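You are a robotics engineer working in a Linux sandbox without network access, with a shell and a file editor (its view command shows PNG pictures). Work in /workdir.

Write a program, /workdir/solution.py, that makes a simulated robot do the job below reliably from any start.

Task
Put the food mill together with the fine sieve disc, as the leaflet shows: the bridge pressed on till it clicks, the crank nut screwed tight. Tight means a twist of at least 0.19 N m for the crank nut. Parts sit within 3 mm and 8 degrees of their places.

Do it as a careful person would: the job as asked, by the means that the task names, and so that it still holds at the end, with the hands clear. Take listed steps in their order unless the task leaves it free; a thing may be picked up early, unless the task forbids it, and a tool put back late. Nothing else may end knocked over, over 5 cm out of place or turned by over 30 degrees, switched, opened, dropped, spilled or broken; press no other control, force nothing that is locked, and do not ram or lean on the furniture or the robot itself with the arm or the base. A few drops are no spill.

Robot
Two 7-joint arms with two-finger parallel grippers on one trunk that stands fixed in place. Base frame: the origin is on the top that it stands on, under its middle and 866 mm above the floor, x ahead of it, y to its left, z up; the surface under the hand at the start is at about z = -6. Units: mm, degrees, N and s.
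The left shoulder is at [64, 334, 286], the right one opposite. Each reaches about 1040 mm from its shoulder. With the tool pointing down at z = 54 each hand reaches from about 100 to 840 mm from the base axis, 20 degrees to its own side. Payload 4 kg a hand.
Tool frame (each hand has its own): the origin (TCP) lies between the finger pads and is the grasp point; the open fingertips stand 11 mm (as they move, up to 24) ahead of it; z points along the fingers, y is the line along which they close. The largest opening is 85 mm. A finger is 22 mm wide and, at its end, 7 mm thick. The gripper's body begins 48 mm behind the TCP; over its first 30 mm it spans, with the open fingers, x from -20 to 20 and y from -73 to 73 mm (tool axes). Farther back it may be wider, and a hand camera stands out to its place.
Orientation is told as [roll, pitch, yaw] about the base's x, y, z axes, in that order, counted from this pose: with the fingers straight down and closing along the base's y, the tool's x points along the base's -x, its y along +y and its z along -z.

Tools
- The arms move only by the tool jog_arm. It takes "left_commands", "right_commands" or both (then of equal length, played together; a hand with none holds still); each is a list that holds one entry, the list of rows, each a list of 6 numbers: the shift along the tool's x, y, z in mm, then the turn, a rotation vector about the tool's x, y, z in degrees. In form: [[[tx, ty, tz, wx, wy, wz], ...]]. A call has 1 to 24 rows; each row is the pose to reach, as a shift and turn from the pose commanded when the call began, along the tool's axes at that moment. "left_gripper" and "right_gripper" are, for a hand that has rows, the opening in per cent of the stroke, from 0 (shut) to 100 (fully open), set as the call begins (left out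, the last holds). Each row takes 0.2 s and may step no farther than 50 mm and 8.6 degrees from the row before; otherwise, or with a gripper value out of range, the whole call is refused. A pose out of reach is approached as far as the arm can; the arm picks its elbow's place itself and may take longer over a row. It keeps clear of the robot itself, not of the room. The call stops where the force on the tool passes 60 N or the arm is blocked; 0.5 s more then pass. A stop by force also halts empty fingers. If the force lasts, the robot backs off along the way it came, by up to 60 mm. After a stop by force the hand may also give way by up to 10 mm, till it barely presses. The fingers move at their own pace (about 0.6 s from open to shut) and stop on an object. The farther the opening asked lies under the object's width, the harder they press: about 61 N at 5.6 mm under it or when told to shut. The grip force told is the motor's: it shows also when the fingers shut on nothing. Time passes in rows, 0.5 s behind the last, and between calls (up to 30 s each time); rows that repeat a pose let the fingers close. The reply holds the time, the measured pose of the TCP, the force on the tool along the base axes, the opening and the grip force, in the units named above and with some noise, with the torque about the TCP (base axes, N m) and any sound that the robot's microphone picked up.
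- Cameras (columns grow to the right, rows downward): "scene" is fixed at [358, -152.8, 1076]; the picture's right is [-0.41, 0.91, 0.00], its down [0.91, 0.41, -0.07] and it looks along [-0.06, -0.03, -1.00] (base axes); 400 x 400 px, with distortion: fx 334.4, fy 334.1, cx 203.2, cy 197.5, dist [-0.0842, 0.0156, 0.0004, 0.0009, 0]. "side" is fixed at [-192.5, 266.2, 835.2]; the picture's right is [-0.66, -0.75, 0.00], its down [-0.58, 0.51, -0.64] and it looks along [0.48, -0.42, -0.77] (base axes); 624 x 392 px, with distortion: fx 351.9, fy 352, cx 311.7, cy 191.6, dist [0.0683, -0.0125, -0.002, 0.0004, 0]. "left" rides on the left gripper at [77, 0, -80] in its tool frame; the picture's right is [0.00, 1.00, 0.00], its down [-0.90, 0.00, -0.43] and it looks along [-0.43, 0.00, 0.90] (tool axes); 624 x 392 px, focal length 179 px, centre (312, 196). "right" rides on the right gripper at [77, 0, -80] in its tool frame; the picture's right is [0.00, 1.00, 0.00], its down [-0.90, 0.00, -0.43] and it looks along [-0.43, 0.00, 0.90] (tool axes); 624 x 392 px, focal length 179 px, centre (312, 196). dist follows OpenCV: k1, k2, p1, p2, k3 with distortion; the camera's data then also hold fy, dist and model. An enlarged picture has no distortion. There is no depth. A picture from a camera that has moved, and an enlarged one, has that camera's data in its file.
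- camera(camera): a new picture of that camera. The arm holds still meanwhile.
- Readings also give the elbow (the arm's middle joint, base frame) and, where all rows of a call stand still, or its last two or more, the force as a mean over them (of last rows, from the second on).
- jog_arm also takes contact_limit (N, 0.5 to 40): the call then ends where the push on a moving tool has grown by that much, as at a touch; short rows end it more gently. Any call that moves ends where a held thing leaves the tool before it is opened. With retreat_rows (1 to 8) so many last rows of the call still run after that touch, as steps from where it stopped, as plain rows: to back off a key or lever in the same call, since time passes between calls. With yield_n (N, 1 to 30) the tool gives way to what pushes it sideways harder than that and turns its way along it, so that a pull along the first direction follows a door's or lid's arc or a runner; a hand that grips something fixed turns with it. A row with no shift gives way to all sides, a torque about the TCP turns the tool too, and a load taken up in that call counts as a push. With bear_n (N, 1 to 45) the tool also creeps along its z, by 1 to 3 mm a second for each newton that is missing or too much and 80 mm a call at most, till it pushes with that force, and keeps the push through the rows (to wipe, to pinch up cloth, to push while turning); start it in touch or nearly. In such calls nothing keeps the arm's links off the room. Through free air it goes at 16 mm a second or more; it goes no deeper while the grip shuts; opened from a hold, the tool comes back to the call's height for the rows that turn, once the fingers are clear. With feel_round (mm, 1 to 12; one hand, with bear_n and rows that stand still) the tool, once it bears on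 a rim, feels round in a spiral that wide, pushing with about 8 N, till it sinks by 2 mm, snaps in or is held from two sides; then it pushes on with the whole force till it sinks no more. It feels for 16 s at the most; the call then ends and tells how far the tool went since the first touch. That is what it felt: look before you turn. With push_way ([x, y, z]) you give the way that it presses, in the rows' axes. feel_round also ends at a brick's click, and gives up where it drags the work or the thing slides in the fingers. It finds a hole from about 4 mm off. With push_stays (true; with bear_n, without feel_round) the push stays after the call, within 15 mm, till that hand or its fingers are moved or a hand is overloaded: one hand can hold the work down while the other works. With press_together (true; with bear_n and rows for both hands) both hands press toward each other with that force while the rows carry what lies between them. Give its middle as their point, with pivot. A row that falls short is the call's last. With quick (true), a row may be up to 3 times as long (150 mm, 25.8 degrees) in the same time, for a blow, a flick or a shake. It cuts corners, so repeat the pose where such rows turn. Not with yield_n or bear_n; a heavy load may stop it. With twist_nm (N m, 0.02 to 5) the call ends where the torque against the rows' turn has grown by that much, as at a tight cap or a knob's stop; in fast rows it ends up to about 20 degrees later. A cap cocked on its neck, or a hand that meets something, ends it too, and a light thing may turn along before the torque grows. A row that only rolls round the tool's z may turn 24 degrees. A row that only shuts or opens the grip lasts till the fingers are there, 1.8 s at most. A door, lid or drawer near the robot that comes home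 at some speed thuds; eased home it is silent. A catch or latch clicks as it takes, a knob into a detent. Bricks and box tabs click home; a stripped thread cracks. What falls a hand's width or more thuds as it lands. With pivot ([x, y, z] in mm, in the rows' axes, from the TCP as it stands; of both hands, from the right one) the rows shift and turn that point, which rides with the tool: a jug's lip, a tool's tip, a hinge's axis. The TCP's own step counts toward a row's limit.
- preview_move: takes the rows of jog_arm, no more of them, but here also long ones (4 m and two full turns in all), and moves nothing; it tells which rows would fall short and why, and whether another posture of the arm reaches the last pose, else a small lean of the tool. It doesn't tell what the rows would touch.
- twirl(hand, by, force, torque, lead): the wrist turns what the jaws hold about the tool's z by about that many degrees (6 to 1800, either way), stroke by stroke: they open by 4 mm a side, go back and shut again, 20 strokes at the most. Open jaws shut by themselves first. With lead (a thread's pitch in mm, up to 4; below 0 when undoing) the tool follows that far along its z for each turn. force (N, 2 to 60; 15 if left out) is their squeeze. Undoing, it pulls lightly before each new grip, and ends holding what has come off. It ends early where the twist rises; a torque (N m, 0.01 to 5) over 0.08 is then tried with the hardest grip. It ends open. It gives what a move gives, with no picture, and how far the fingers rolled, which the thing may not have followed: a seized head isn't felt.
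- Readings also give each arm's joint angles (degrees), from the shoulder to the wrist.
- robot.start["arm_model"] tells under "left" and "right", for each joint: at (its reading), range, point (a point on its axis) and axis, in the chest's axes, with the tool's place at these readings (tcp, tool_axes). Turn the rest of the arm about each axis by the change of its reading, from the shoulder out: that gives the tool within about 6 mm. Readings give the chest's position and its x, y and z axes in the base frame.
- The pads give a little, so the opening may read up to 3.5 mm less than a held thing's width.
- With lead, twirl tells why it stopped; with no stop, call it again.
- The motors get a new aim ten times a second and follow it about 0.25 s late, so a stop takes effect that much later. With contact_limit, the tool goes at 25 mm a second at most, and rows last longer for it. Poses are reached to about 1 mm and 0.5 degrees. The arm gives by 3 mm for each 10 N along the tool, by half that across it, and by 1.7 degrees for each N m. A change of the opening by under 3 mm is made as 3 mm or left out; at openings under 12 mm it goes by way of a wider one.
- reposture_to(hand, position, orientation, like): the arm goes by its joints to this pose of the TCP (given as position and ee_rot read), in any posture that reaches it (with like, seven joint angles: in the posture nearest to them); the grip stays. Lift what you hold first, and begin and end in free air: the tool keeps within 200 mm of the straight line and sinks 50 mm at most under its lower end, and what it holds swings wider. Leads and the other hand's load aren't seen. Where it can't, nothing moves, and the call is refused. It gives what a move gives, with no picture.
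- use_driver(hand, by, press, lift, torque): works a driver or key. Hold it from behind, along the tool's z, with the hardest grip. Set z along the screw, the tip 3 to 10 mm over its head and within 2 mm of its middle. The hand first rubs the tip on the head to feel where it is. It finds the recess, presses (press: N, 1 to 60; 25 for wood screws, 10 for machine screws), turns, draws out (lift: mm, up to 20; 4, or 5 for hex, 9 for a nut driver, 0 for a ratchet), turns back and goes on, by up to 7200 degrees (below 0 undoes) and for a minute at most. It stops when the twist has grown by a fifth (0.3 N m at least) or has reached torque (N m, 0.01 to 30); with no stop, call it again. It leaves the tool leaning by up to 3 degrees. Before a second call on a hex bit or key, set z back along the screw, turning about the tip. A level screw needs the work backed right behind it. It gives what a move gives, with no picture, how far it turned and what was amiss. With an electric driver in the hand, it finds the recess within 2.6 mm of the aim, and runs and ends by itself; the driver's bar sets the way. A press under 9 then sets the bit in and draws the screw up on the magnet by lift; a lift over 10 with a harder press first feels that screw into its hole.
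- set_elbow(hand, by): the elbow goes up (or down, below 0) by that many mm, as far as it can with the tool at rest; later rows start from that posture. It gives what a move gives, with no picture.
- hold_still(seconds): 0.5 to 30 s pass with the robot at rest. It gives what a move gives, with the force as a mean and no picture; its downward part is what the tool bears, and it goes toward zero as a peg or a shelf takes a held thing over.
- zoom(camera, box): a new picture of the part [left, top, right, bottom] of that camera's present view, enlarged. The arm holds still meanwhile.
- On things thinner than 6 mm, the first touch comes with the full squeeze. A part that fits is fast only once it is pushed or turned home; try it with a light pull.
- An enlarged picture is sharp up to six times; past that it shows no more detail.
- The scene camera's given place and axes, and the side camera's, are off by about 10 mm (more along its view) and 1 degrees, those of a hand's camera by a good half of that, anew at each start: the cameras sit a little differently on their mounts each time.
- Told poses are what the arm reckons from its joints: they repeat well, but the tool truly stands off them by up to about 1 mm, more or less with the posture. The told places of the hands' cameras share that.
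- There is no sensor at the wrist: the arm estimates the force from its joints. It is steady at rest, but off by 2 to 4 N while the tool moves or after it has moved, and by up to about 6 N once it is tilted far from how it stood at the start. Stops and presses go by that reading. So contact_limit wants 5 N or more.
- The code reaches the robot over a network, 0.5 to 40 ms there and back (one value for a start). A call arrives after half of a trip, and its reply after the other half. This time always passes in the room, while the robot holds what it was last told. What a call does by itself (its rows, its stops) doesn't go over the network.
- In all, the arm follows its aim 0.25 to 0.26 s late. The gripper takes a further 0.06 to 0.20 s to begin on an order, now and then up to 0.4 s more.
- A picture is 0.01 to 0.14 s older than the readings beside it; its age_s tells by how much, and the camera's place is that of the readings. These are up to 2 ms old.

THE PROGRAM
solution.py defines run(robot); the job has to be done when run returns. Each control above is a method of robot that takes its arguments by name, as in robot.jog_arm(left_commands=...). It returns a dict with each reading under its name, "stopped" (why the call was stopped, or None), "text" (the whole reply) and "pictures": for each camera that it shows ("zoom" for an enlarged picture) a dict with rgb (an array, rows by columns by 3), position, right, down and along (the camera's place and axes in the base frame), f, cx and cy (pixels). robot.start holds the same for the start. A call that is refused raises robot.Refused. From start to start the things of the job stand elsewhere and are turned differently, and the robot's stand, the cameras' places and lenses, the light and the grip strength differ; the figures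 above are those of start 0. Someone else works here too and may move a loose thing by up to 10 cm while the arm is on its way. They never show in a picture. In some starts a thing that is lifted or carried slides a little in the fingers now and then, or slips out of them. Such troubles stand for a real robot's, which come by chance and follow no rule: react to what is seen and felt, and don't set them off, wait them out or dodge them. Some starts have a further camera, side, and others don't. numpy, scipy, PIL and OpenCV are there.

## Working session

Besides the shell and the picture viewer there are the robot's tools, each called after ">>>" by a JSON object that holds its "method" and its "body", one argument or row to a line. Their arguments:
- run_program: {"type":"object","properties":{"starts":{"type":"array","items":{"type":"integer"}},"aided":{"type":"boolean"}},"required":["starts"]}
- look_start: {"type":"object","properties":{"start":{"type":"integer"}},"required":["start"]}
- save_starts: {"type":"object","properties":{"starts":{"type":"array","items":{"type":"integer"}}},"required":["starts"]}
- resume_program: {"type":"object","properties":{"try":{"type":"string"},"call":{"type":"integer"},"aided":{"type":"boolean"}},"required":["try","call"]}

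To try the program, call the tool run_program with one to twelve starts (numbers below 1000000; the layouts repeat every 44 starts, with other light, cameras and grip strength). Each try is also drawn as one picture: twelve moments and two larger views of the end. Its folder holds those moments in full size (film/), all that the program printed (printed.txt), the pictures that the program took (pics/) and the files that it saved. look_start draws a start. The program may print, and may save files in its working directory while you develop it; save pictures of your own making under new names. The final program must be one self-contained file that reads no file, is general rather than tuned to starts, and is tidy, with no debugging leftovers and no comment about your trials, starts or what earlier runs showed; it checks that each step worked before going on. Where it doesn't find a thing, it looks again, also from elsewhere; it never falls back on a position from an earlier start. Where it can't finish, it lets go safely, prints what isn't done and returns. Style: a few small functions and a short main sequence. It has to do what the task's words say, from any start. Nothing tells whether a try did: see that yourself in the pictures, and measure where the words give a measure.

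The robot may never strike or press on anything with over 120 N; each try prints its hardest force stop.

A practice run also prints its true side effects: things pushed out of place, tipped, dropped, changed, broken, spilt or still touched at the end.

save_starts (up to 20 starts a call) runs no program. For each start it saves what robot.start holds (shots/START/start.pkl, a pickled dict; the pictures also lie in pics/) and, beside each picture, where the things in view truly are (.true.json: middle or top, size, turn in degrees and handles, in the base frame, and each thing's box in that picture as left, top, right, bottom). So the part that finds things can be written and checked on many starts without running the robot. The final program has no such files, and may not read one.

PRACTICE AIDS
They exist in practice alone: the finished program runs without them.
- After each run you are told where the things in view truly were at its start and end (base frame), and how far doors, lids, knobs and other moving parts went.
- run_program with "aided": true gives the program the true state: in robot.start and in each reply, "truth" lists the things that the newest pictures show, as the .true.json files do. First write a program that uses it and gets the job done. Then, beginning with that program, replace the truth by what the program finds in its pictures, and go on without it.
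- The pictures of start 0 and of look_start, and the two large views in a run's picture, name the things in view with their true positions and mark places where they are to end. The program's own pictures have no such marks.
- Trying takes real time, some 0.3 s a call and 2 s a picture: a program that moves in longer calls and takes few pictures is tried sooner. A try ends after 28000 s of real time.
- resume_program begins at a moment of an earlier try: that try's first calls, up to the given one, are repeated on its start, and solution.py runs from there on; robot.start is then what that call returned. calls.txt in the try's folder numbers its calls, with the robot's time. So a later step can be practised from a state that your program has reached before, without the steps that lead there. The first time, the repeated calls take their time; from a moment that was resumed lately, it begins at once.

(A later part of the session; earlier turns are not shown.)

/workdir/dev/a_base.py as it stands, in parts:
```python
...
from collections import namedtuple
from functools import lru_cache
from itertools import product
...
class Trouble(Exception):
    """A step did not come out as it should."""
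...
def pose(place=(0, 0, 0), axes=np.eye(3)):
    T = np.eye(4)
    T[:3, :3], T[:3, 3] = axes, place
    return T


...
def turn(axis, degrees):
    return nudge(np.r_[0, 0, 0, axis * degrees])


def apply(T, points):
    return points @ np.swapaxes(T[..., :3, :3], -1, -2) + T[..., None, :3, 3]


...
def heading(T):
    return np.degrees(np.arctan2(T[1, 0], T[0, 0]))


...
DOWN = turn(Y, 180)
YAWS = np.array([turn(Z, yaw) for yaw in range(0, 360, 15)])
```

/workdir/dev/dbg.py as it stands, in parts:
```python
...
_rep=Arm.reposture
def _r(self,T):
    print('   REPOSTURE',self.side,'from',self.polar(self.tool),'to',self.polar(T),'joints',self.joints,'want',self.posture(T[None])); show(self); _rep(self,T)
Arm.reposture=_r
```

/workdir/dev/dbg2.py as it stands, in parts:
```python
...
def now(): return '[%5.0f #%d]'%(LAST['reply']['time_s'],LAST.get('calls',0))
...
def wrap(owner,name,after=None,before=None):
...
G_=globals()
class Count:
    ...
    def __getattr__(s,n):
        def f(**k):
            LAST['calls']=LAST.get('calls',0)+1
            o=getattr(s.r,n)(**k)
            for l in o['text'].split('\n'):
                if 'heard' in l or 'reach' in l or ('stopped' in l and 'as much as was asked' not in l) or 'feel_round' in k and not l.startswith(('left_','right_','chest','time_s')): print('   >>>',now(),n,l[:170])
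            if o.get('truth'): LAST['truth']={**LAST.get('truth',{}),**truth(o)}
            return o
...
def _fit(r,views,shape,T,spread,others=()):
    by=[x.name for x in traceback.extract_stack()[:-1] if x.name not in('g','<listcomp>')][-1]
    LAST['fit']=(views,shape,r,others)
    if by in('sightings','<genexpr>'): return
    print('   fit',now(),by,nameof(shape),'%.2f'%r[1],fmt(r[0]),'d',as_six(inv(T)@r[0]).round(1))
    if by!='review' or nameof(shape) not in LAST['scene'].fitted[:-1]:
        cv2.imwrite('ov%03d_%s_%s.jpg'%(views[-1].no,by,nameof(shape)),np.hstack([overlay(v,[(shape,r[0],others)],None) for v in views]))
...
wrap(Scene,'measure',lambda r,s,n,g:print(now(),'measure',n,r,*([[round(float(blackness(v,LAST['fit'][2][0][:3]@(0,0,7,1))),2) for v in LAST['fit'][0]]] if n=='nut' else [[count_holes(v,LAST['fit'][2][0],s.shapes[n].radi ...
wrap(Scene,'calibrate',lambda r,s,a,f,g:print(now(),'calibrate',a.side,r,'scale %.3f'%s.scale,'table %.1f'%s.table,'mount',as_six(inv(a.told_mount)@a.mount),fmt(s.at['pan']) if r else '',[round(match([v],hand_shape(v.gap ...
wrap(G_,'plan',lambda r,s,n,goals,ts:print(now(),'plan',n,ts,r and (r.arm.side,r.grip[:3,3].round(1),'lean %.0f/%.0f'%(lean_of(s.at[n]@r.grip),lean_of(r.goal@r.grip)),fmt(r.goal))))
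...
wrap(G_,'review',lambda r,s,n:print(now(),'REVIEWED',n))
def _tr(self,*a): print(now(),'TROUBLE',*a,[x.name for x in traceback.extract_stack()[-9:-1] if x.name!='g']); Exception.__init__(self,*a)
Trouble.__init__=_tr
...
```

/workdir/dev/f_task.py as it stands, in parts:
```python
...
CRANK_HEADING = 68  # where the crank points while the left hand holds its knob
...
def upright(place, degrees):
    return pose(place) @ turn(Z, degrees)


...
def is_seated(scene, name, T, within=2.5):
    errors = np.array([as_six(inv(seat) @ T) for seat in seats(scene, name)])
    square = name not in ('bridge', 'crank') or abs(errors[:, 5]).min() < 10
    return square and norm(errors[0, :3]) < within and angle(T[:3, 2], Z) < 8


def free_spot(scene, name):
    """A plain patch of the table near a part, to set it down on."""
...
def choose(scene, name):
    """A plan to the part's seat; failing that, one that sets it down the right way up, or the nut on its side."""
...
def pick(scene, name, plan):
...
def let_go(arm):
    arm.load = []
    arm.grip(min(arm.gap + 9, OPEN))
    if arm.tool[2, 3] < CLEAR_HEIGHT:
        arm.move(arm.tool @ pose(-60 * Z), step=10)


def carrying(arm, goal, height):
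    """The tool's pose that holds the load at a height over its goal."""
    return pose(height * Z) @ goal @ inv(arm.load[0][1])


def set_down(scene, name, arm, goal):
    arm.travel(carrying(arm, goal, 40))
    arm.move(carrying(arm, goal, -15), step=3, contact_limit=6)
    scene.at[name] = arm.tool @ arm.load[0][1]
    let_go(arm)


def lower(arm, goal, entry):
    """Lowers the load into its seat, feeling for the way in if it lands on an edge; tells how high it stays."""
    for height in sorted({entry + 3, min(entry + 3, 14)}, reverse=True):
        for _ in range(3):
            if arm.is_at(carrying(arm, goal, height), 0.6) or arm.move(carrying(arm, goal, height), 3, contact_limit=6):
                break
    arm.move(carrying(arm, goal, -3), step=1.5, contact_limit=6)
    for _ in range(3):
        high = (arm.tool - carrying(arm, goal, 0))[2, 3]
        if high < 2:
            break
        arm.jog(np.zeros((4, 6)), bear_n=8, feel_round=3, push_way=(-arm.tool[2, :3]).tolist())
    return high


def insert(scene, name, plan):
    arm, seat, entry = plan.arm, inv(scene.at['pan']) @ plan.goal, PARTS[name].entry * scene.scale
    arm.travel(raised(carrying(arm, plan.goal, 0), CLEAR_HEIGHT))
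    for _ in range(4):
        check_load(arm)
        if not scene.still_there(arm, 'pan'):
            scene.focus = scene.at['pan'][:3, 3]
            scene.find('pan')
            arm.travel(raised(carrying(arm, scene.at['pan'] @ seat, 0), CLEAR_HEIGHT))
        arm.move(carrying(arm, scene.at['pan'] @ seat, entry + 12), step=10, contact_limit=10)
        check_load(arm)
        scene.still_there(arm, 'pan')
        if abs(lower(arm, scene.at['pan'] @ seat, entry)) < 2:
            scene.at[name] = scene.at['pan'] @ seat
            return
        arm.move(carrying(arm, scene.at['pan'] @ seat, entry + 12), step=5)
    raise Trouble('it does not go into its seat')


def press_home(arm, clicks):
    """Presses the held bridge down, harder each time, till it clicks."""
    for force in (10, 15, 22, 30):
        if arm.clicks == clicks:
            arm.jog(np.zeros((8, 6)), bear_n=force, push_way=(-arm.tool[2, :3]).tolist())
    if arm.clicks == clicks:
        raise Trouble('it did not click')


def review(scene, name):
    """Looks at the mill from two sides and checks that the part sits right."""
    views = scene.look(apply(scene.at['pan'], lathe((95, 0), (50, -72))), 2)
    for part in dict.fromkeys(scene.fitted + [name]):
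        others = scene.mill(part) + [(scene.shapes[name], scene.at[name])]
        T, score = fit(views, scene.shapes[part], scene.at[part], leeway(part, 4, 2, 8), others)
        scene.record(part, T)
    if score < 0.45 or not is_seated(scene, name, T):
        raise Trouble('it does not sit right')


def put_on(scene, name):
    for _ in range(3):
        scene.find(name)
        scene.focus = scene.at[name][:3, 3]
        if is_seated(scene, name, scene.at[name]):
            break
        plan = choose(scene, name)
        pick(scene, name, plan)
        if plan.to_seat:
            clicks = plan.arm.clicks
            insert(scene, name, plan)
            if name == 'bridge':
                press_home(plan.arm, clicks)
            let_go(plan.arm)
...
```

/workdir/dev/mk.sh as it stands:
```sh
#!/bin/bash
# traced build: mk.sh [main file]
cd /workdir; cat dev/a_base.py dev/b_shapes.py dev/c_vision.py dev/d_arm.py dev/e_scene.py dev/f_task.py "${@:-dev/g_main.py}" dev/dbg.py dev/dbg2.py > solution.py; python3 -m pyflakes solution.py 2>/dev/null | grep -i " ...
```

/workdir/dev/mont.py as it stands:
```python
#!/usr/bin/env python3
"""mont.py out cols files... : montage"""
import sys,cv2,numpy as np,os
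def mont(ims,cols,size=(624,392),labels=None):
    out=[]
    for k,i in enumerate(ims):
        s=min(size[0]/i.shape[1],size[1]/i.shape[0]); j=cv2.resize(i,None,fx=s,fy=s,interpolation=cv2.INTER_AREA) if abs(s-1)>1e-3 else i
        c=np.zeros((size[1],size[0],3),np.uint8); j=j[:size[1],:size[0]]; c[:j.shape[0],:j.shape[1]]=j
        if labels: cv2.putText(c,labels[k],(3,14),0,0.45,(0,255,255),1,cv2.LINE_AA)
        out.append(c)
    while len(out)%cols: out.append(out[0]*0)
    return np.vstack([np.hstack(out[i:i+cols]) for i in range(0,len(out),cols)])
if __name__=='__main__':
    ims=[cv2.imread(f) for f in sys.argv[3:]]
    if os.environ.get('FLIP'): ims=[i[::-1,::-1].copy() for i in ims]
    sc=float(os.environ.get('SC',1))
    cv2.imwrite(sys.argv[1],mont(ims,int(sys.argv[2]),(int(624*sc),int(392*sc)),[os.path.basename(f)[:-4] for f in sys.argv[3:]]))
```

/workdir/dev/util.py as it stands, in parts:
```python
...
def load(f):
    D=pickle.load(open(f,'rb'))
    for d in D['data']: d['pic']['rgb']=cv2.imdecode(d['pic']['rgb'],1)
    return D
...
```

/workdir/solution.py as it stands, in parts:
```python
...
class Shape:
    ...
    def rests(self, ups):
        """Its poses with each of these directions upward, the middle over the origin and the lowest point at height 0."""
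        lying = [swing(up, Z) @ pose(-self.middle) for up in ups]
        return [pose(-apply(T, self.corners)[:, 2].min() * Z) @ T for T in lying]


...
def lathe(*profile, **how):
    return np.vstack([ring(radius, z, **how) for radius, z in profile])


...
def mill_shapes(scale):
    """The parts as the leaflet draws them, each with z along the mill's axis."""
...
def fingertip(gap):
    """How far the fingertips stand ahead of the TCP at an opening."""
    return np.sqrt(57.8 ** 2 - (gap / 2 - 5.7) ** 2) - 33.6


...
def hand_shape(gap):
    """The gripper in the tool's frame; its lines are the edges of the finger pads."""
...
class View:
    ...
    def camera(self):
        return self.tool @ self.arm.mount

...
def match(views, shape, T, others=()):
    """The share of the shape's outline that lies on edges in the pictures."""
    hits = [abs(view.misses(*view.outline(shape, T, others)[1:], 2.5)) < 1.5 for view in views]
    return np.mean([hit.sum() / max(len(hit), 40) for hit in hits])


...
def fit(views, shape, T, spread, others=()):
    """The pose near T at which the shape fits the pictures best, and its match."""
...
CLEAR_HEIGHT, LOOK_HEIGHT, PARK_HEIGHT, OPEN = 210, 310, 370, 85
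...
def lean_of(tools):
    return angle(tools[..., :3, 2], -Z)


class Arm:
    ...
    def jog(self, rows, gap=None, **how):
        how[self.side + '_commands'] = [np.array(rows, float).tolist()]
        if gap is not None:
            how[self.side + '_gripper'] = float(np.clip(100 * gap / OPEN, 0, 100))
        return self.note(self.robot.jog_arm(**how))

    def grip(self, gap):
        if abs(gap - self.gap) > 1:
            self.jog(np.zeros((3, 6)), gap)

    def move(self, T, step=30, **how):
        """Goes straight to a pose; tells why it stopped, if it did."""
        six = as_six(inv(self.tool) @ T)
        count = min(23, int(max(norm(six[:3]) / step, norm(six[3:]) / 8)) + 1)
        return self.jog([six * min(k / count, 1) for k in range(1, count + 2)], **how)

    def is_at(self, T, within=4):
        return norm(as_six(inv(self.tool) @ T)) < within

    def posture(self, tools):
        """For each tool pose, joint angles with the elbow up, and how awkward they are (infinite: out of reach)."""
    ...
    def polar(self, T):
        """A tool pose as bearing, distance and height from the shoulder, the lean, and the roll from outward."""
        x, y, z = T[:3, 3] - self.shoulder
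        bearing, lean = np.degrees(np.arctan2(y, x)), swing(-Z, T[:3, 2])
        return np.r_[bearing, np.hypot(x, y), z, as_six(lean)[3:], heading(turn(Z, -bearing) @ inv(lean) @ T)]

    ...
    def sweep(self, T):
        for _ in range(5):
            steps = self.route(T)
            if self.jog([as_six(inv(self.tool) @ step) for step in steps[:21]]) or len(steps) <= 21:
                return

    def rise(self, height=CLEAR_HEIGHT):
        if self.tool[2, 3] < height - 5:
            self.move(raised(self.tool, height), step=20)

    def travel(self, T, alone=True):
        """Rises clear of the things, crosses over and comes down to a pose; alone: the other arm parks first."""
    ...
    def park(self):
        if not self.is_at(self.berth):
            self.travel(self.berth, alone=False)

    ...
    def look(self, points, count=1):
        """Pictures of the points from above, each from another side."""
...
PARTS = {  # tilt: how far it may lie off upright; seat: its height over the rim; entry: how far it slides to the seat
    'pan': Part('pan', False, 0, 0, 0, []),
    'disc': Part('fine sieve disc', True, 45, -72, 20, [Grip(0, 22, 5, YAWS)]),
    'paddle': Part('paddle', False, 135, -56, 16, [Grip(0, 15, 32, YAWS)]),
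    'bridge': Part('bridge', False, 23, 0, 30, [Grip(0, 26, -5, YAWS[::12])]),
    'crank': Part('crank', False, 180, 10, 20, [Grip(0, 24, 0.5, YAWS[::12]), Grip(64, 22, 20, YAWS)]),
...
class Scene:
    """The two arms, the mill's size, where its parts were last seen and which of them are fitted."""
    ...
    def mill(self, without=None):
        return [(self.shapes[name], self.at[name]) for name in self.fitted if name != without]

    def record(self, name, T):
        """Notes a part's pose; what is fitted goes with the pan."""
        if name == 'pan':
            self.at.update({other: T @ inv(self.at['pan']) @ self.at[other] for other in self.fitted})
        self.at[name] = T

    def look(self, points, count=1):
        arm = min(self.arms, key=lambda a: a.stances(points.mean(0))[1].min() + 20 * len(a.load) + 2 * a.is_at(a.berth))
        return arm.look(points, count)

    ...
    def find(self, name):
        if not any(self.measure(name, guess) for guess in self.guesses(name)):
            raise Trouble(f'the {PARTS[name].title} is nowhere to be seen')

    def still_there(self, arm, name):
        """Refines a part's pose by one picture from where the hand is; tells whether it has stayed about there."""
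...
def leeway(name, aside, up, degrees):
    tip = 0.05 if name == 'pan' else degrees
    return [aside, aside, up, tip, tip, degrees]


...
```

```bash
cd /workdir
head -120 runs/022_start0/printed.txt | cut -c1-170
```

```text
   REPOSTURE left from [ -45.14  560.6   111.9    -0.1    -0.1     0.   -134.96] to [ 41.19 318.9   84.     0.     0.     0.   -41.19] joints [ 45.3  37.9   0.9  35.5  -0
    l 0.0 [455.4 -67.4 397.9] [-0.1, -0.1, -0.1] w 85.1 0.2 F [0. 0. 0.]
   REPOSTURE right from [ -14.09  372.92   91.8     0.     -0.      0.   -165.81] to [-41.19 318.9   84.     0.     0.     0.    41.19] joints [  44.5   16.9   79.6   86.
    r 10.5 [ 421.7 -420.8  377.8] [0.0, 0.0, 0.1] w 85.1 0.1 F [0. 0. 0.]
[   67 #47] sightings pan 10 45 [[390, -63, 90]]
   fit [   92 #57] calibrate pan 0.72 [388.3 -63.5  90.8] up[-0.  0.] h-80.8 d [ 0.1 -1.8  0.1 -0.  -0.   0.4]
[   92 #57] calibrate right True scale 0.964 table -7.1 mount [ 2.84  2.57  4.97 -0.33 -0.01 -0.14] [389.1 -63.7  89.6] up[-0.  0.] h-81.1 [np.float64(0.95), np.float64(1
   fit [  122 #69] calibrate pan 0.85 [389.9 -64.1  90.6] up[-0.  0.] h-81.2 d [ 0.5  0.7  1.  -0.   0.  -0.1]
[  122 #69] calibrate left True scale 0.967 table -8.0 mount [ -2.37   2.93 -10.25   0.74   0.29  -0.1 ] [390.3 -64.1  89. ] up[-0.  0.] h-81.2 [np.float64(0.98), np.floa
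[  122 #69] sightings disc 10 45 [[167, 180, 4]]
   fit [  145 #76] measure disc 0.91 [168.3 179.8   3.6] up[-0.1  0.1] h-163.5 d [ 0.  -0.   0.  -0.  -0.  -1.1]
[  145 #76] measure disc True [np.int64(367), np.int64(359)]
[  145 #76] plan disc True ('right', array([ 0. , -0. , 28.8]), 'lean 0/0', '[390.3 -64.1  19.3] up[0. 0.] h53.8')
   fit [  161 #83] still_there disc 0.68 [167.9 179.6   3.9] up[-0.1  0.2] h-164.2 d [ 0.4  0.1  0.3  0.1 -0.  -0.6]
   fit [  170 #88] check_load disc 0.82 [167.4 179.5  35.1] up[-0.  -0.1] h-167.2 d [ 0.   0.   1.3 -0.  -0.1 -3.1]
   fit [  170 #88] check_load disc 0.82 [167.4 179.5  35.1] up[-0.  -0.1] h-166.2 d [ 0.   0.   1.3 -0.  -0.  -2.1]
[  170 #88] picked disc 21.2 of 21.3 slid [ 0.   0.   1.3 -0.  -0.1 -3.1]
   fit [  178 #92] check_load disc 0.72 [390.  -64.1 181.9] up[ 0.1 -0.1] h55.5 d [-0.   0.  -0.  -0.  -0.1  1.6]
   fit [  178 #92] check_load disc 0.72 [390.  -64.1 181.9] up[ 0.1 -0.1] h55.5 d [-0.   0.  -0.  -0.  -0.1  1.6]
   fit [  178 #93] still_there pan 0.90 [388.4 -63.3  89. ] up[-0.  -0.1] h-81.0 d [-1.  -1.7  0.1  0.1  0.1  0.1]
   fit [  185 #95] check_load disc 0.83 [388. -63.  51.] up[-0.1 -0.1] h53.2 d [-0.  -0.   0.  -0.   0.  -0.8]
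   fit [  185 #95] check_load disc 0.82 [388. -63.  51.] up[-0.1 -0.1] h51.2 d [-0.  -0.   0.  -0.   0.  -2.9]
   fit [  185 #96] still_there pan 0.83 [388.  -63.3  89.6] up[-0.2 -0. ] h-80.8 d [-0.1 -0.4  0.6  0.1 -0.1  0.2]
[  192 #99] lowered 0.1 off [ 0.7 -0.3  0.1  0.  -0.1  0.1] F [ 1.3 -0.4  1.4]
   fit [  208 #110] review pan 0.85 [388.8 -63.5  89.4] up[-0.1  0. ] h-81.1 d [ 0.3  0.7 -0.2 -0.  -0.  -0.3]
   fit [  208 #110] review disc 0.81 [389.3 -63.7  21.1] up[-0.5  0.2] h58.3 d [ 0.3 -1.1  1.2 -0.4 -0.   4.1]
[  208 #110] REVIEWED disc
[  208 #110] sightings paddle 10 45 [[338, -277, 11], [186, 180, 22], [164, 169, 18], [146, 188, 22]]
   fit [  232 #117] measure paddle 0.90 [ 338.4 -278.7   11.7] up[-18.4   9.2] h-50.1 d [ 0.  0.  0.  0. -0.  0.]
[  232 #117] measure paddle True
[  232 #117] plan paddle True ('right', array([ 2.5,  4.3, 57.1]), 'lean 13/15', '[388.8 -63.5  35.2] up[0. 0.] h-22.0')
   fit [  238 #121] still_there paddle 0.91 [ 338.1 -278.5   11.9] up[-18.4   9.1] h-50.1 d [-0.2  0.   0.3  0.1  0.  -0. ]
   fit [  247 #126] check_load paddle 0.80 [ 338.8 -277.9   41.7] up[-18.7   9. ] h-51.0 d [-0.4 -0.3 -0.1  0.1  0.3 -0.5]
   fit [  247 #126] check_load paddle 0.80 [ 338.8 -277.9   41.7] up[-18.7   9. ] h-50.9 d [-0.4 -0.3 -0.   0.   0.3 -0.5]
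[  247 #126] picked paddle 14.5 of 14.5 slid [-0.4 -0.3 -0.1  0.1  0.3 -0.5]
   fit [  252 #130] check_load paddle 0.79 [388.8 -64.1 153.2] up[-0.4 -0.1] h-22.0 d [ 0.1 -0.1 -0.1  0.1 -0.1  0.1]
   fit [  252 #130] check_load paddle 0.79 [388.8 -64.1 153.2] up[-0.4 -0.1] h-22.0 d [ 0.1 -0.1 -0.1  0.1 -0.1  0.1]
   fit [  252 #131] still_there pan 0.87 [388.2 -63.8  89.5] up[-0.2 -0.1] h-81.0 d [ 0.2 -0.6  0.1  0.1  0.1  0.1]
   fit [  257 #133] check_load paddle 0.78 [386.7 -64.4  62.4] up[1.3 1.3] h-19.1 d [-0.4 -0.8 -0.9 -1.5  0.8  2.4]
   fit [  257 #133] check_load paddle 0.78 [386.7 -64.4  62.4] up[1.4 1.3] h-19.0 d [-0.4 -0.8 -0.9 -1.6  0.8  2.5]
   fit [  257 #134] still_there pan 0.85 [388.3 -63.8  89.9] up[-0.2 -0.1] h-80.9 d [0.  0.1 0.5 0.1 0.  0.1]
[  266 #140] lowered -0.1 off [ 0.2  0.3 -0.1 -0.2  0.3  0.1] F [-0.7 -0.8  1.9]
   fit [  282 #151] review pan 0.83 [388.7 -63.4  89.2] up[-0.2 -0.1] h-81.1 d [-0.3  0.5 -0.7 -0.  -0.  -0.3]
   fit [  282 #151] review disc 0.81 [389.1 -63.4  20.1] up[ 1.8 -2. ] h63.0 d [-0.   0.3 -0.9  3.1 -0.7  4.7]
   fit [  282 #151] review paddle 0.83 [389.3 -63.5  35.6] up[-0.1  0. ] h-21.4 d [ 0.7  0.6 -0.2 -0.1 -0.   0.4]
[  282 #151] REVIEWED paddle
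[  282 #151] sightings bridge 10 45 [[470, -334, 14], [322, -80, 13]]
   fit [  307 #158] measure bridge 0.89 [ 470.5 -335.    14.7] up[-1.6 -0.4] h100.4 d [ 0.  -0.  -0.  -0.1  0.   0. ]
[  307 #158] measure bridge True
[  307 #158] plan bridge True ('right', array([ 0., -0., 19.]), 'lean 2/0', '[388.7 -63.4  89.2] up[0. 0.] h98.9')
   fit [  313 #162] still_there bridge 0.98 [ 470.4 -335.5   15. ] up[-1.5 -0.4] h100.4 d [-0.5  0.1  0.3  0.1  0.   0. ]
   fit [  322 #167] check_load bridge 0.94 [ 470.6 -335.7   45.4] up[1.5 0.2] h100.5 d [-0.7  0.2  0.   3.1 -0.1 -0.1]
   fit [  322 #167] check_load bridge 0.94 [ 470.6 -335.7   45.4] up[1.5 0.2] h100.5 d [-0.7  0.2  0.   3.1 -0.1 -0.1]
[  322 #167] picked bridge 24.8 of 25.1 slid [-0.7  0.2  0.   3.1 -0.1 -0.1]
   fit [  327 #171] check_load bridge 0.92 [389.3 -64.9 191. ] up[-1.5 -0.4] h98.6 d [-0.  -0.2  0.2 -1.7  0.1 -0.1]
   fit [  327 #171] check_load bridge 0.92 [389.4 -64.9 191. ] up[-1.8 -0.5] h98.6 d [-0.  -0.3  0.2 -2.   0.1 -0.1]
   fit [  327 #172] still_there pan 0.93 [388.7 -63.9  89.2] up[-0.2 -0.1] h-81.0 d [ 0.5 -0.2 -0.   0.   0.   0.2]
   fit [  331 #174] check_load bridge 0.94 [388.9 -63.9 130.4] up[2.8 0.5] h99.2 d [-0.   0.4 -0.1  3.4 -0.1  0.1]
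   fit [  331 #174] check_load bridge 0.93 [389.  -63.9 130.4] up[1.7 0.3] h99.2 d [-0.   0.3 -0.1  2.3 -0.1  0.1]
   fit [  331 #175] still_there pan 0.92 [388.7 -64.   89.3] up[-0.2 -0. ] h-81.0 d [ 0.1 -0.   0.1 -0.  -0.1  0. ]
[  341 #182] lowered 1.5 off [ 0.3  0.   1.5  0.6 -0.3  0.1] F [ 3.  -1.5  4.2]
   >>> [  344 #184] jog_arm heard: snap
   fit [  361 #195] review pan 0.93 [388.9 -63.4  89.3] up[-0.2 -0. ] h-80.8 d [-0.6  0.3 -0.  -0.  -0.   0.1]
   fit [  361 #195] review disc 0.85 [389.2 -63.2  20. ] up[-0.2  0.5] h61.9 d [ 0.1  0.1 -0.1 -2.9  1.3 -1.4]
   fit [  361 #195] review paddle 0.78 [389.5 -63.6  35.7] up[ 0.  -0.2] h-20.8 d [ 0.  -0.1  0.   0.2  0.2  0.3]
   fit [  361 #195] review bridge 0.91 [389.  -63.2  89.4] up[-0.8  0.2] h99.3 d [ 0.7 -0.5  0.2 -0.7  0.3  0.2]
[  361 #195] REVIEWED bridge
[  361 #195] sightings crank 10 45 [[384, -383, 13], [318, -82, 9], [276, -75, 10], [391, 572, 39]]
   fit [  387 #202] measure crank 0.80 [ 385.2 -384.2   13.6] up[-0.1  0.2] h-79.5 d [ 0. -0. -0. -0. -0.  0.]
[  387 #202] measure crank True
[  387 #202] plan crank True ('right', array([ 0. , -0. , 24.4]), 'lean 0/0', '[389.5 -63.8  98.9] up[0. 0.] h69.2')
   fit [  395 #206] still_there crank 0.95 [ 384.7 -383.1   13.7] up[-0.   0.1] h-79.6 d [-1.2 -0.3  0.1 -0.1  0.1 -0. ]
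   fit [  404 #211] check_load crank 0.90 [ 385.8 -382.8   43.9] up[ 0.1 -0.2] h-78.6 d [ 0.5 -0.1  0.1 -0.2  0.2  0.6]
   fit [  404 #211] check_load crank 0.90 [ 385.8 -382.8   43.9] up[ 0.1 -0.2] h-78.6 d [ 0.5 -0.1  0.1 -0.2  0.2  0.6]
[  404 #211] picked crank 23.2 of 23.2 slid [ 0.5 -0.1  0.1 -0.2  0.2  0.6]
   fit [  412 #215] check_load crank 0.87 [389.6 -64.  185.6] up[ 0.1 -0.3] h69.3 d [ 0.1  0.1 -0.1  0.4 -0.2  0.1]
   fit [  412 #215] check_load crank 0.87 [389.6 -63.9 185.7] up[-0.1 -0.3] h69.2 d [ 0.1  0.1 -0.   0.3 -0.2  0. ]
   fit [  412 #216] still_there pan 0.95 [388.6 -63.7  89.1] up[-0.2 -0. ] h-81.0 d [ 0.3 -0.3 -0.2 -0.1  0.  -0.1]
   fit [  416 #218] check_load crank 0.84 [388.3 -65.  130.4] up[1.9 3.5] h68.7 d [-0.4 -0.   0.3  0.3  4.  -0.2]
   fit [  416 #218] check_load crank 0.84 [388.3 -65.  130.4] up[1.9 3.5] h68.7 d [-0.4 -0.   0.3  0.3  4.  -0.2]
   fit [  416 #219] still_there pan 0.93 [388.4 -63.9  89.3] up[-0.1 -0. ] h-81.0 d [ 0.2 -0.2  0.3 -0.1  0.  -0. ]
[  424 #224] lowered 0.7 off [ 0.2 -0.4  0.7  0.2  0.1 -0.2] F [ 1.8 -0.7  2.5]
   fit [  438 #235] review pan 0.92 [389.  -63.5  89.1] up[-0. -0.] h-80.9 d [-0.4  0.6 -0.2 -0.   0.   0.1]
   fit [  438 #235] review disc 0.75 [390.2 -62.4  21.4] up[-5.8 -6.2] h60.9 d [ 1.2 -0.6  1.5 -1.8 -8.6 -1. ]
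   fit [  438 #235] review paddle 0.82 [389.1 -63.7  35.6] up[0.3 0.4] h-22.6 d [-0.2 -0.2  0.1 -0.5 -0.2 -1.7]
   fit [  438 #235] review bridge 0.92 [389.  -63.3  89.5] up[-1.6  0.1] h99.3 d [-0.1  0.1  0.3 -1.   0.1  0.1]
   fit [  438 #235] review crank 0.81 [389.  -63.8 101.1] up[5.9 2.6] h67.8 d [ 0.5  0.3  2.1  4.4  4.6 -1.4]
[  438 #235] REVIEWED crank
[  438 #235] sightings nut 10 45 [[317, -265, -1], [259, -470, -1], [580, -146, -1], [377, -392, -1]]
   fit [  450 #241] measure nut 0.13 [ 313.3 -292.2    2.6] up[0.88 0.47 0.02] h-59.8 d [ 2.  -3.3 -0.3  0.6  2.3 -2.7]
[  450 #241] measure nut False [-0.31, -0.26]
   fit [  467 #247] measure nut 0.69 [ 262.3 -473.7    5.4] up[-0.8 -0.3] h-1.8 d [-0.   0.1 -0.   0.4  0.1  0.8]
[  467 #247] measure nut True [0.98, 0.91]
[  467 #247] plan nut True ('right', array([ 4.7, -1.3, 28.2]), 'lean 14/15', '[390.1 -63.3 115. ] up[0. 0.] h144.1')
   fit [  481 #251] still_there nut 0.72 [ 261.1 -473.1    5.4] up[-0.8 -0.3] h0.0 d [-1.2  0.6 -0.   0.   0.1  1.8]
   fit [  490 #256] check_load nut 0.70 [ 260.8 -472.3   35. ] up[ 0.3 -0.1] h-0.7 d [-0.2  0.  -0.8 -0.4  0.9 -0.9]
   fit [  490 #256] check_load nut 0.70 [ 260.8 -472.3   35. ] up[ 0.3 -0.1] h5.6 d [-0.2  0.  -0.8 -0.4  0.9  5.4]
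[  490 #256] picked nut 26.5 of 26.1 slid [-0.2  0.  -0.8 -0.4  0.9 -0.9]
   fit [  499 #261] check_load nut 0.65 [390.3 -63.3 181.1] up[-0.   0.1] h147.7 d [ 0.1 -0.1  0.   0.1  0.1  3.7]
   fit [  499 #261] check_load nut 0.65 [390.4 -63.4 181. ] up[-0.   0.1] h146.6 d [ 0.1 -0.1 -0.   0.1  0.1  2.6]
   fit [  499 #262] still_there pan 0.90 [389.2 -63.9  89.4] up[-0.  -0.1] h-80.9 d [ 0.5  0.1  0.2 -0.   0.1  0. ]
   fit [  502 #264] check_load nut 0.65 [390.6 -63.9 131.3] up[-0.1 -0.3] h146.4 d [-0.   0.  -0.   0.1 -0.   2.3]
   fit [  502 #264] check_load nut 0.65 [390.6 -63.9 131.3] up[-0.1 -0.3] h147.2 d [-0.   0.  -0.   0.1 -0.   3.1]
   fit [  502 #265] still_there pan 0.91 [389.2 -64.   89.6] up[ 0.  -0.1] h-80.9 d [ 0.1 -0.   0.3 -0.  -0.  -0. ]
[  508 #269] lowered -0.5 off [ 0.2 -0.1 -0.5 -0.2  0.1 -0.1] F [ 2.9 -1.3  2.3]
   fit [  524 #280] review pan 0.89 [389.  -63.3  88.9] up[ 0. -0.] h-80.9 d [-0.7 -0.1 -0.7 -0.  -0.   0.1]
   fit [  524 #280] review disc 0.80 [389.6 -61.8  22.7] up[-2.1 -5.1] h61.2 d [0.4 0.6 1.6 2.7 2.7 0.3]
   fit [  524 #280] review paddle 0.96 [389.  -62.5  34.4] up[-0.5 -0.9] h-23.5 d [-0.4  0.9 -1.   1.5 -0.2 -1. ]
   fit [  524 #280] review bridge 0.94 [388.7 -63.2  88.9] up[1.6 0.6] h99.3 d [-0.   0.3 -0.4  3.1 -0.1 -0.1]
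   fit [  524 #280] review crank 0.80 [388.8 -62.4  98.9] up[5.2 1. ] h67.0 d [ 1.2  0.5 -1.9 -0.1 -1.8 -0.8]
   fit [  524 #280] review nut 0.76 [389.  -62.8 115.7] up[0.8 0.9] h140.2 d [ 1.6 -0.1  0.2  1.2 -0.  -3.9]
[  524 #280] REVIEWED nut
cpu 102
```

View /workdir/runs/022_start0/film.png

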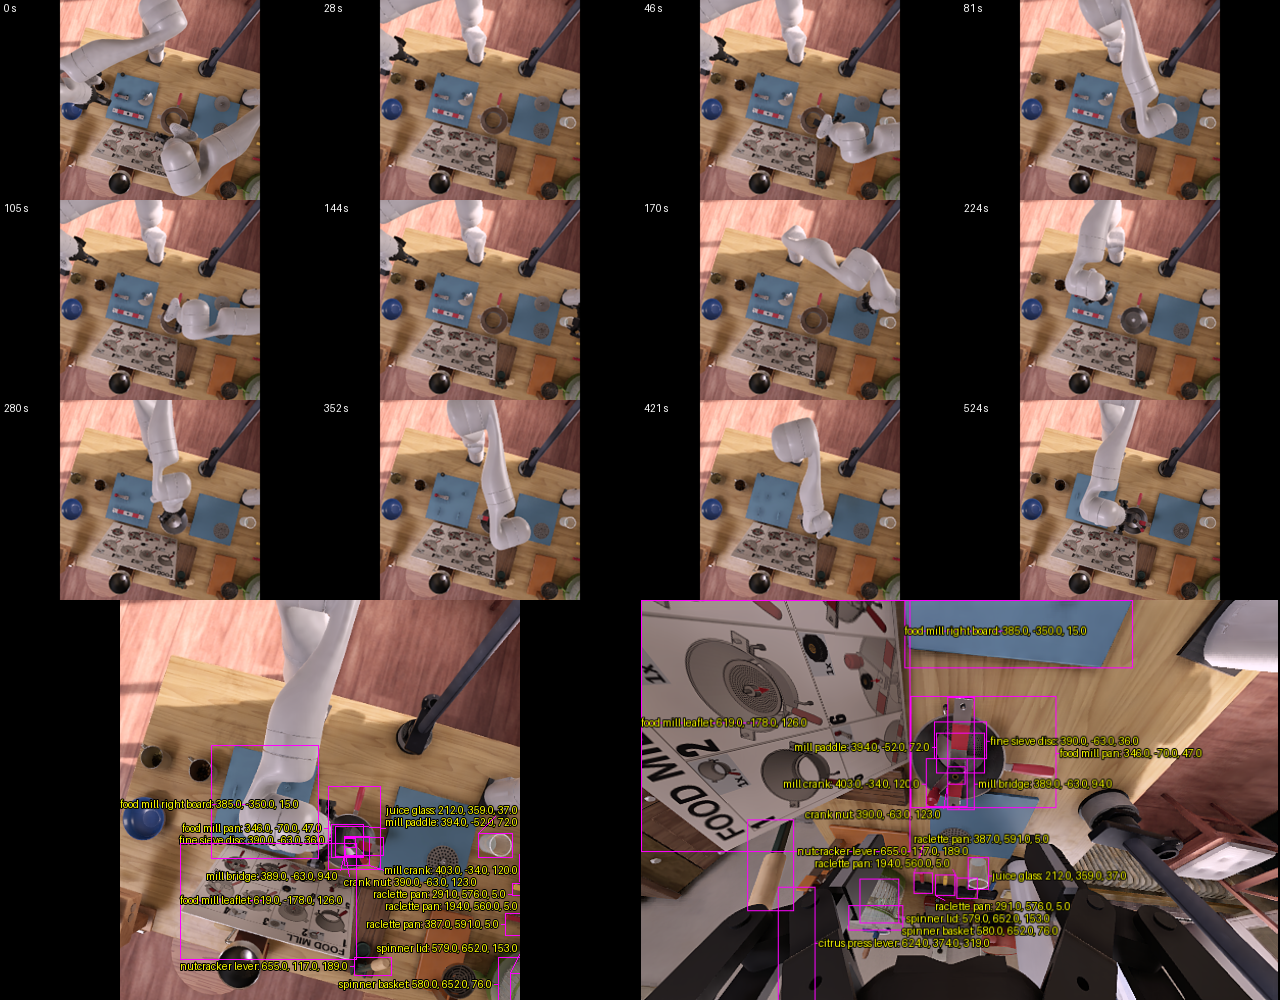

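```bash
cd /workdir && python3 - <<'E'
s=open('/workdir/dev/f_task.py').read()
a=s.index("def press_home(")
s=s[:a]+'''def review(scene, name):
    """Looks at the mill from two sides and checks that the part is where it should be."""
    views = scene.look(apply(scene.at['pan'], lathe((95, 0), (50, -72))), 2)
    for part in ['pan'] + ['paddle'] * (name == 'bridge') + ['crank'] * (name == 'nut') + [name]:
        others = scene.mill(part) + [(scene.shapes[name], scene.at[name])]
        T, score = fit(views, scene.shapes[part], scene.at[part], leeway(part, 4, 1.5, 1 if part == 'disc' else 8), others)
        if score < 0.5:
            raise Trouble(f'the {PARTS[part].title} is not where it should be')
        scene.record(part, T)


def clear_hands(scene):
    """Sets down what a hand still holds, opens the fingers and lifts the hands off the work."""
    for arm in sorted(scene.arms, key=lambda a: -len(a.load)):
        if arm.load:
            name, = (name for name, shape in scene.shapes.items() if shape is arm.load[0][0])
            spot = upright(free_spot(scene, name), heading(arm.tool @ arm.load[0][1]))
            goals = spot @ YAWS @ scene.shapes[name].rests([Z])[0]
            set_down(scene, name, arm, goals[arm.posture(carrying(arm, goals, 0))[1].argmin()])
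        elif arm.tool[2, 3] < LOOK_HEIGHT - 10:
            scene.focus = arm.tool[:3, 3]
            let_go(arm)
        arm.rise()
'''
s=s.replace('''        if abs(lower(arm, scene.at['pan'] @ seat, entry)) < 2:
            scene.at[name] = scene.at['pan'] @ seat
            return
''','''        scene.at[name] = scene.at['pan'] @ seat
        if abs(lower(arm, scene.at[name], entry)) < 2.5:
            return let_go(arm)
''').replace("if high < 2:","if high < 2.5:")
open('/workdir/dev/f_task.py','w').write(s)
s=open('/workdir/dev/a_base.py').read()
s=s.replace("import lru_cache","import lru_cache, partial")
open('/workdir/dev/a_base.py','w').write(s)
s=open('/workdir/dev/dbg2.py').read()
s=s.replace("def _tr(self","""wrap(G_,'roll',lambda r,a,d:LAST.__setitem__('rolls',LAST.get('rolls',[])+['%.0f%s'%(a.polar(a.tool)[6],'!' if a.reply['stopped'] else '')]))
wrap(G_,'twist_on_knob',lambda r,s,i:LAST['rolls'].append(':%.3f '%r))
wrap(G_,'stroke',lambda r,s,i:print(now(),'stroke',r,''.join(LAST.pop('rolls')),s.right.tool[:3,3],s.right.force))
wrap(G_,'grip_nut',lambda r,s,x:print(now(),'grip_nut',s.right.gap,s.right.tool[:3,3],s.right.force,s.right.joints[6]))
wrap(G_,'cage_knob',lambda r,s:print(now(),'caged',s.left.gap,'lean %.0f'%lean_of(s.left.tool),s.left.joints,r))
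def _tr(self""")
s=s.replace("[round(match([v],hand_shape(v.gap),v.tool),2) for v in f]","np.array([match([v],hand_shape(v.gap),v.tool) for v in f])")
s=s.replace("    if by in('sightings','<genexpr>'): return\n","    if by in('sightings','<genexpr>') or by=='check_load' and spread[0]>4 and r[1]<LAST['sc']+.05: return\n    LAST['sc']=r[1]\n")
s=s.replace("print('   >>>',now(),n,l[:170])","print('   >>>',now(),n,k.get('bear_n',''),l[:170])")
open('/workdir/dev/dbg2.py','w').write(s)
s=open('/workdir/dev/dbg.py').read()
s=s.replace("    print('   REPOSTURE'","    if T is self.berth: return _rep(self,T)\n    print('   REPOSTURE'")
open('/workdir/dev/dbg.py','w').write(s)
E
cat > dev/g_main.py <<'E'


# ---------------------------------------------------------------- the steps of the job

TIGHT = 0.29  # N m, with a margin over the 0.19 that is asked
THREAD_PITCH = 1.0
STROKE = 135  # the wrist rolls this far to either side


def put_on(scene, name):
    for _ in range(3):
        scene.find(name)
        scene.focus = scene.at[name][:3, 3]
        if is_seated(scene, name, scene.at[name]):
            break
        plan = choose(scene, name)
        pick(scene, name, plan)
        if plan.to_seat:
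            insert(scene, name, plan)
            break
        set_down(scene, name, plan.arm, plan.goal)
    else:
        raise Trouble('it cannot be turned the right way up')
    review(scene, name)
    scene.fitted.append(name)
    scene.blocked = []


def come_to(scene, arm, name, hold):
    """Brings the open hand along its fingers to a pose that is given in a fitted part's level frame."""
    def target():
        return upright(scene.at[name][:3, 3], heading(scene.at[name])) @ hold
    arm.travel(target() @ pose(-70 * Z))
    if not scene.still_there(arm, name):
        scene.find('pan')
        raise Trouble('the mill has been moved')
    return arm.move(target(), step=4, contact_limit=7)


def press_bridge(scene):
    """Presses on both red pads, harder each time, till the bridge clicks."""
    if any(arm.clicks for arm in scene.arms):
        return
    holds = YAWS[6::12] @ pose((fingertip(OPEN) + 3) * Z) @ DOWN
    arm, hold = min(product(scene.arms, holds),
                    key=lambda way: way[0].posture(scene.at['bridge'] @ way[1][None])[1][0] + way[0].is_at(way[0].berth))
    arm.grip(OPEN)
    if not come_to(scene, arm, 'bridge', hold):
        raise Trouble('the fingers did not meet the bridge')
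    for force in (12, 18, 25, 35, 45):
        arm.jog(np.zeros((8, 6)), bear_n=force)
        if arm.clicks:
            return let_go(arm)
    raise Trouble('the bridge did not click')


def cage_knob(scene):
    """Sets the left fingers loosely round the crank's knob, from the side; gives the force that they read idle."""
    arm, width = scene.left, 22 * scene.scale
    knob = pose(np.array([64, 0, 29]) * scene.scale)
    holds = np.array([knob @ turn(Y, lean) @ DOWN @ turn(Z, 180) @ pose(-12 * Z) for lean in (65, 60, 55)])
    cost = arm.posture(upright(scene.at['crank'][:3, 3], heading(scene.at['crank'])) @ holds)[1] + [0, 2, 5]
    arm.grip(width + 20)
    come_to(scene, arm, 'crank', holds[cost.argmin()])
    arm.grip(width - 1.5)
    if arm.reply['left_gripper_force'] < 3:
        raise Trouble('the fingers missed the knob')
    arm.grip(width + 3)
    return np.array(scene.robot.hold_still(seconds=1)['left_mean force'])


def twist_on_knob(scene, idle):
    """The twist on the nut in N m, from the force with which the knob leans on the left fingers."""
    lever = 0.064 * scene.scale * scene.at['crank'][:3, 0]
    return np.cross(scene.right.reply['left_contact_force'] - idle, lever)[2]


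def over_nut(scene, wrist):
    """The right hand's pose round the nut, its fingertips clear of the crank, with the wrist at that roll."""
    place = np.r_[scene.at['nut'][:2, 3], scene.at['pan'][2, 3] + 21 * scene.scale + 4.5 + fingertip(26)]
    x, y, _ = place - scene.right.shoulder
    return upright(place, np.degrees(np.arctan2(y, x)) + wrist + 180) @ DOWN


def grip_nut(scene, wrist):
    arm, width = scene.right, 27 * scene.scale
    arm.grip(width + 12)
    if norm((arm.tool - over_nut(scene, wrist))[:3, 3]) > 10:
        arm.travel(pose(50 * Z) @ over_nut(scene, wrist), alone=False)
        if not scene.still_there(arm, 'nut') or arm.move(over_nut(scene, wrist), step=4, contact_limit=8):
            raise Trouble('the nut is not where it was')
    else:
        arm.sweep(over_nut(scene, wrist))
    arm.grip(width + 3)
    arm.grip(0)
    if abs(arm.gap - width) > 3:
        raise Trouble('the fingers missed the nut')


def roll(arm, degrees):
    """Rolls the hand clockwise, following the thread."""
    angles = np.linspace(0, degrees, int(abs(degrees) / 8) + 2)[1:]
    arm.jog([(0, 0, THREAD_PITCH * a / 360, 0, 0, a) for a in angles], twist_nm=0.5)


def stroke(scene, idle):
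    """Turns the nut by one stroke of the wrist; tells after how many degrees it was tight, if it was."""
    grip_nut(scene, STROKE)
    turned = twist = 0
    while turned < 2 * STROKE - 5:
        roll(scene.right, min(45 if twist < 0.08 else 20 if twist < 0.2 else 7, 2 * STROKE - turned))
        turned, twist = STROKE - scene.right.polar(scene.right.tool)[6], twist_on_knob(scene, idle)
        if twist > TIGHT:
            return turned
    return np.inf


def point_crank(scene, degrees, within):
    """Turns the crank to a heading by the nut, which takes it along."""
    for _ in range(4):
        miss = heading(turn(Z, -degrees) @ scene.at['crank'])
        if abs(miss) < within:
            return
        grip_nut(scene, miss / 2)
        roll(scene.right, miss)
        let_go(scene.right)
        for name in ('paddle', 'crank'):
            scene.at[name] = scene.at[name] @ turn(Z, -miss)
        review(scene, 'nut')
    raise Trouble('the crank does not follow')


def tighten_nut(scene):
    """Holds the crank and turns the nut till it is tight at once on two fresh grips in a row."""
    point_crank(scene, CRANK_HEADING, 12)
    idle, strokes = cage_knob(scene), [np.inf]
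    while max(strokes[-2:]) > 35:
        if len(strokes) > 20:
            raise Trouble('the nut does not get tight')
        strokes.append(stroke(scene, idle))
    for arm in (scene.right, scene.left):
        let_go(arm)
    scene.at['nut'] = pose((*scene.at['nut'][:2, 3], scene.at['pan'][2, 3] + 21 * scene.scale))
    scene.at['crank'] = upright(scene.at['crank'][:3, 3], heading(scene.at['crank']))
    review(scene, 'nut')


STEPS = [('find the pan', get_bearings),
         ('put in the fine sieve disc', partial(put_on, name='disc')),
         ('put in the paddle', partial(put_on, name='paddle')),
         ('put on the bridge', partial(put_on, name='bridge')),
         ('press the bridge till it clicks', press_bridge),
         ('put on the crank', partial(put_on, name='crank')),
         ('put on the crank nut', partial(put_on, name='nut')),
         ('screw the crank nut tight', tighten_nut),
         ('turn the crank away from the handle', lambda scene: point_crank(scene, heading(scene.at['pan']) + 90, 5))]


def attempt(scene, title, step, tries=6):
    """Tries a step till it works, freeing the hands after each trouble; tells whether it did."""
    for _ in range(tries):
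        try:
            step(scene)
            return True
        except (Trouble, scene.robot.Refused) as trouble:
            print(f'{title}: {trouble}')
            with suppress(Trouble, scene.robot.Refused):
                clear_hands(scene)
    return False


def run(robot):
    scene, to_do = Scene(robot), list(STEPS)
    while to_do and attempt(scene, *to_do[0]):
        del to_do[0]
    attempt(scene, 'take the hands away', lambda scene: [arm.park() for arm in scene.arms])
    print('Not done: ' + '; '.join(title for title, _ in to_do) if to_do else 'The food mill is put together.')
E
sed -i 's/^from functools/from contextlib import suppress\nfrom functools/' dev/a_base.py
cat > dev/res.py <<'E'
#!/usr/bin/env python3
"""res.py RUN CALL STEP : build a solution.py that resumes at STEPS[STEP] with the state saved in that run"""
import sys,pickle,subprocess
run,call,step=sys.argv[1],int(sys.argv[2]),int(sys.argv[3])
f=open(f'/workdir/runs/{run}/views.pkl','rb');M={};last=None
try:
    while True:
        d=pickle.load(f)
        if last is not None and last['no']>call: break
        M[d['side']]=d['mount'].tolist();last=d
except EOFError: pass
fitted=['pan','disc','paddle','bridge',None,'crank','nut'][:step];fitted=[n for n in fitted if n]
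code=f'''
def run(robot):
    st=robot.hold_still(seconds=0.5); st['pictures']={{}}
    for k in ('left','right'): st['pictures'].update(robot.camera(camera=k)['pictures'])
    robot.start=st; LAST['calls']+={call}
    scene=Scene(robot);M={M}
    for a in scene.arms: a.mount=np.array(M[a.side])
    scene.scale={last['scale']};scene.shapes=mill_shapes(scene.scale);scene.fitted={fitted}
    scene.at={{k:np.array(v) for k,v in { {k:v.tolist() for k,v in last['at'].items()} }.items()}}
    scene.table=scene.at['pan'][2,3]-100.3*scene.scale
    for t,s in STEPS[{step}:{sys.argv[4] if len(sys.argv)>4 else ''}]:
        if not attempt(scene,t,s,4): print('FAILED',t);return
    print('END')
'''
open('/workdir/tmp/resmain.py','w').write(code)
subprocess.run('bash /workdir/dev/mk.sh dev/g_main.py tmp/resmain.py',shell=True)
E
python3 dev/res.py 022_start0 280 7
```

```text
(no output)
```

>>> {"method": "resume_program", "body": {
  "try": "022_start0",
  "call": 280
}}

```text
start 0: the program ran to its end; ended at 608 s after 53 calls; force stops 0; side effects: none; picture: runs/023_start0/film.png
truly, at the start (base frame, mm): food mill pan middle [346.0, -70.0, 47.0], turned -81.0 degrees; fine sieve disc middle [168.0, 180.0, 21.0], turned -136.0 degrees; mill paddle middle [335.0, -265.0, 48.0], turned -50.0 degrees; mill crank middle [391.0, -415.0, 36.0], turned -80.0 degrees; mill bridge middle [470.0, -335.0, 20.0], turned -80.0 degrees; crank nut middle [261.0, -474.0, 13.0], turned 109.0 degrees; nutcracker lever middle [655.0, 117.0, 189.0], turned to -0.0 degrees (shut 0.0, open 62.0); food mill leaflet middle [619.0, -178.0, 126.0], turned -81.0 degrees; hazelnut cup middle [376.0, -571.0, 31.0], turned -111.0 degrees; food mill right board middle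 [384.0, -351.0, 15.0], turned -80.0 degrees
truly, at the end (base frame, mm): food mill pan middle [346.0, -70.0, 47.0], turned -81.0 degrees; fine sieve disc middle [390.0, -63.0, 36.0], turned 85.0 degrees; mill paddle middle [394.0, -53.0, 72.0], turned -23.0 degrees; mill crank middle [403.0, -34.0, 120.0], turned 67.0 degrees; mill bridge middle [389.0, -63.0, 94.0], turned -81.0 degrees; crank nut middle [390.0, -63.0, 123.0], turned -115.0 degrees; nutcracker lever middle [655.0, 117.0, 189.0], turned to -0.0 degrees (shut 0.0, open 62.0); hazelnut cup middle [376.0, -571.0, 31.0], turned -111.0 degrees; food mill left board middle [277.0, 179.0, 0.0], turned -81.0 degrees; coarse sieve disc middle [327.0, 243.0, 21.0], turned -81.0 degrees; food mill leaflet middle [619.0, -178.0, 126.0], turned -81.0 degrees; oat cup middle [402.0, -729.0, 31.0], turned -111.0 degrees; food mill right board middle [385.0, -350.0, 15.0], turned -80.0 degrees; nutcracker middle [626.0, 112.0, 28.0], turned -81.0 degrees
truly, parts that move: nutcracker lever turns from 0 (shut) to 62 (open) degrees: -0 at the start, -0 to -0 on the way, -0 at the end; citrus press lever turns from 0 (shut) to 65 (open) degrees: -0 at the start, -0 to -0 on the way, -0 at the end; spinner lid turns from 0 (shut) to 100 (open) degrees: -0 at the start, -0 to -0 on the way, -0 at the end; spinner basket turns from 0 (shut) to 360 (open) degrees: -0 at the start, -0 to -0 on the way, -0 at the end; salad spinner crank turns from 0 (shut) to 360 (open) degrees: -0 at the start, -0 to -0 on the way, -0 at the end; nut mill crank turns from 0 (shut) to 360 (open) degrees: 0 at the start, 0 to 0 on the way, 0 at the end; raclette grill power button slides from 0 (shut) to 3 (open) mm: -0 at the start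, -0 to -0 on the way, -0 at the end
   fit [  536 #289] still_there crank 0.48 [390.2 -60.  101.1] up[6.  2.6] h66.7 d [ 4.4  0.6 -0.3  0.   0.  -1.1]
   fit [  551 #298] measure pan 0.87 [390.6 -64.2  89.2] up[-0. -0.] h-81.1 d [ 0.  0. -0. -0. -0. -0.]
[  551 #298] measure pan True
[  551 #298] TROUBLE the mill has been moved ['<module>', 'run', 'run', 'attempt', 'tighten_nut', 'cage_knob', 'come_to']
screw the crank nut tight: the mill has been moved
   fit [  558 #302] still_there crank 0.58 [390.1 -63.1 101.1] up[5.8 2.6] h66.9 d [ 1.1  1.  -0.1 -0.1 -0.1 -0.7]
[  564 #304] TROUBLE the fingers missed the knob ['_run_code', '<module>', 'run', 'run', 'attempt', 'tighten_nut', 'cage_knob']
screw the crank nut tight: the fingers missed the knob
   fit [  572 #311] still_there crank 0.45 [387.8 -61.1 101.2] up[5.7 2.6] h64.8 d [ 1.   2.9 -0.  -0.1 -0.  -2.1]
   fit [  587 #320] measure pan 0.87 [390.8 -64.   89.2] up[-0.1 -0. ] h-81.1 d [-0. -0.  0.  0. -0.  0.]
[  587 #320] measure pan True
[  587 #320] TROUBLE the mill has been moved ['<module>', 'run', 'run', 'attempt', 'tighten_nut', 'cage_knob', 'come_to']
screw the crank nut tight: the mill has been moved
   fit [  594 #324] still_there crank 0.41 [388.  -60.4 101.5] up[5.8 2.6] h64.6 d [ 1.5  3.1  0.2 -0.   0.  -2.3]
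   fit [  608 #333] measure pan 0.86 [390.5 -64.2  88.7] up[-0.1  0. ] h-81.1 d [-0. -0.  0.  0.  0.  0.]
[  608 #333] measure pan True
[  608 #333] TROUBLE the mill has been moved ['<module>', 'run', 'run', 'attempt', 'tighten_nut', 'cage_knob', 'come_to']
screw the crank nut tight: the mill has been moved
FAILED screw the crank nut tight
cpu 5
```

```bash
cd /workdir; ls runs/023_start0; python3 dev/mont.py tmp/m.png 2 runs/023_start0/ov289* runs/023_start0/ov302* runs/022_start0/ov280_review_crank.jpg runs/022_start0/ov235_review_crank.jpg
```

```text
calls.txt
film
film.png
ov289_still_there_crank.jpg
ov298_measure_pan.jpg
ov302_still_there_crank.jpg
ov311_still_there_crank.jpg
ov320_measure_pan.jpg
ov324_still_there_crank.jpg
ov333_measure_pan.jpg
pics
printed.txt
solution.py
views.pkl
```

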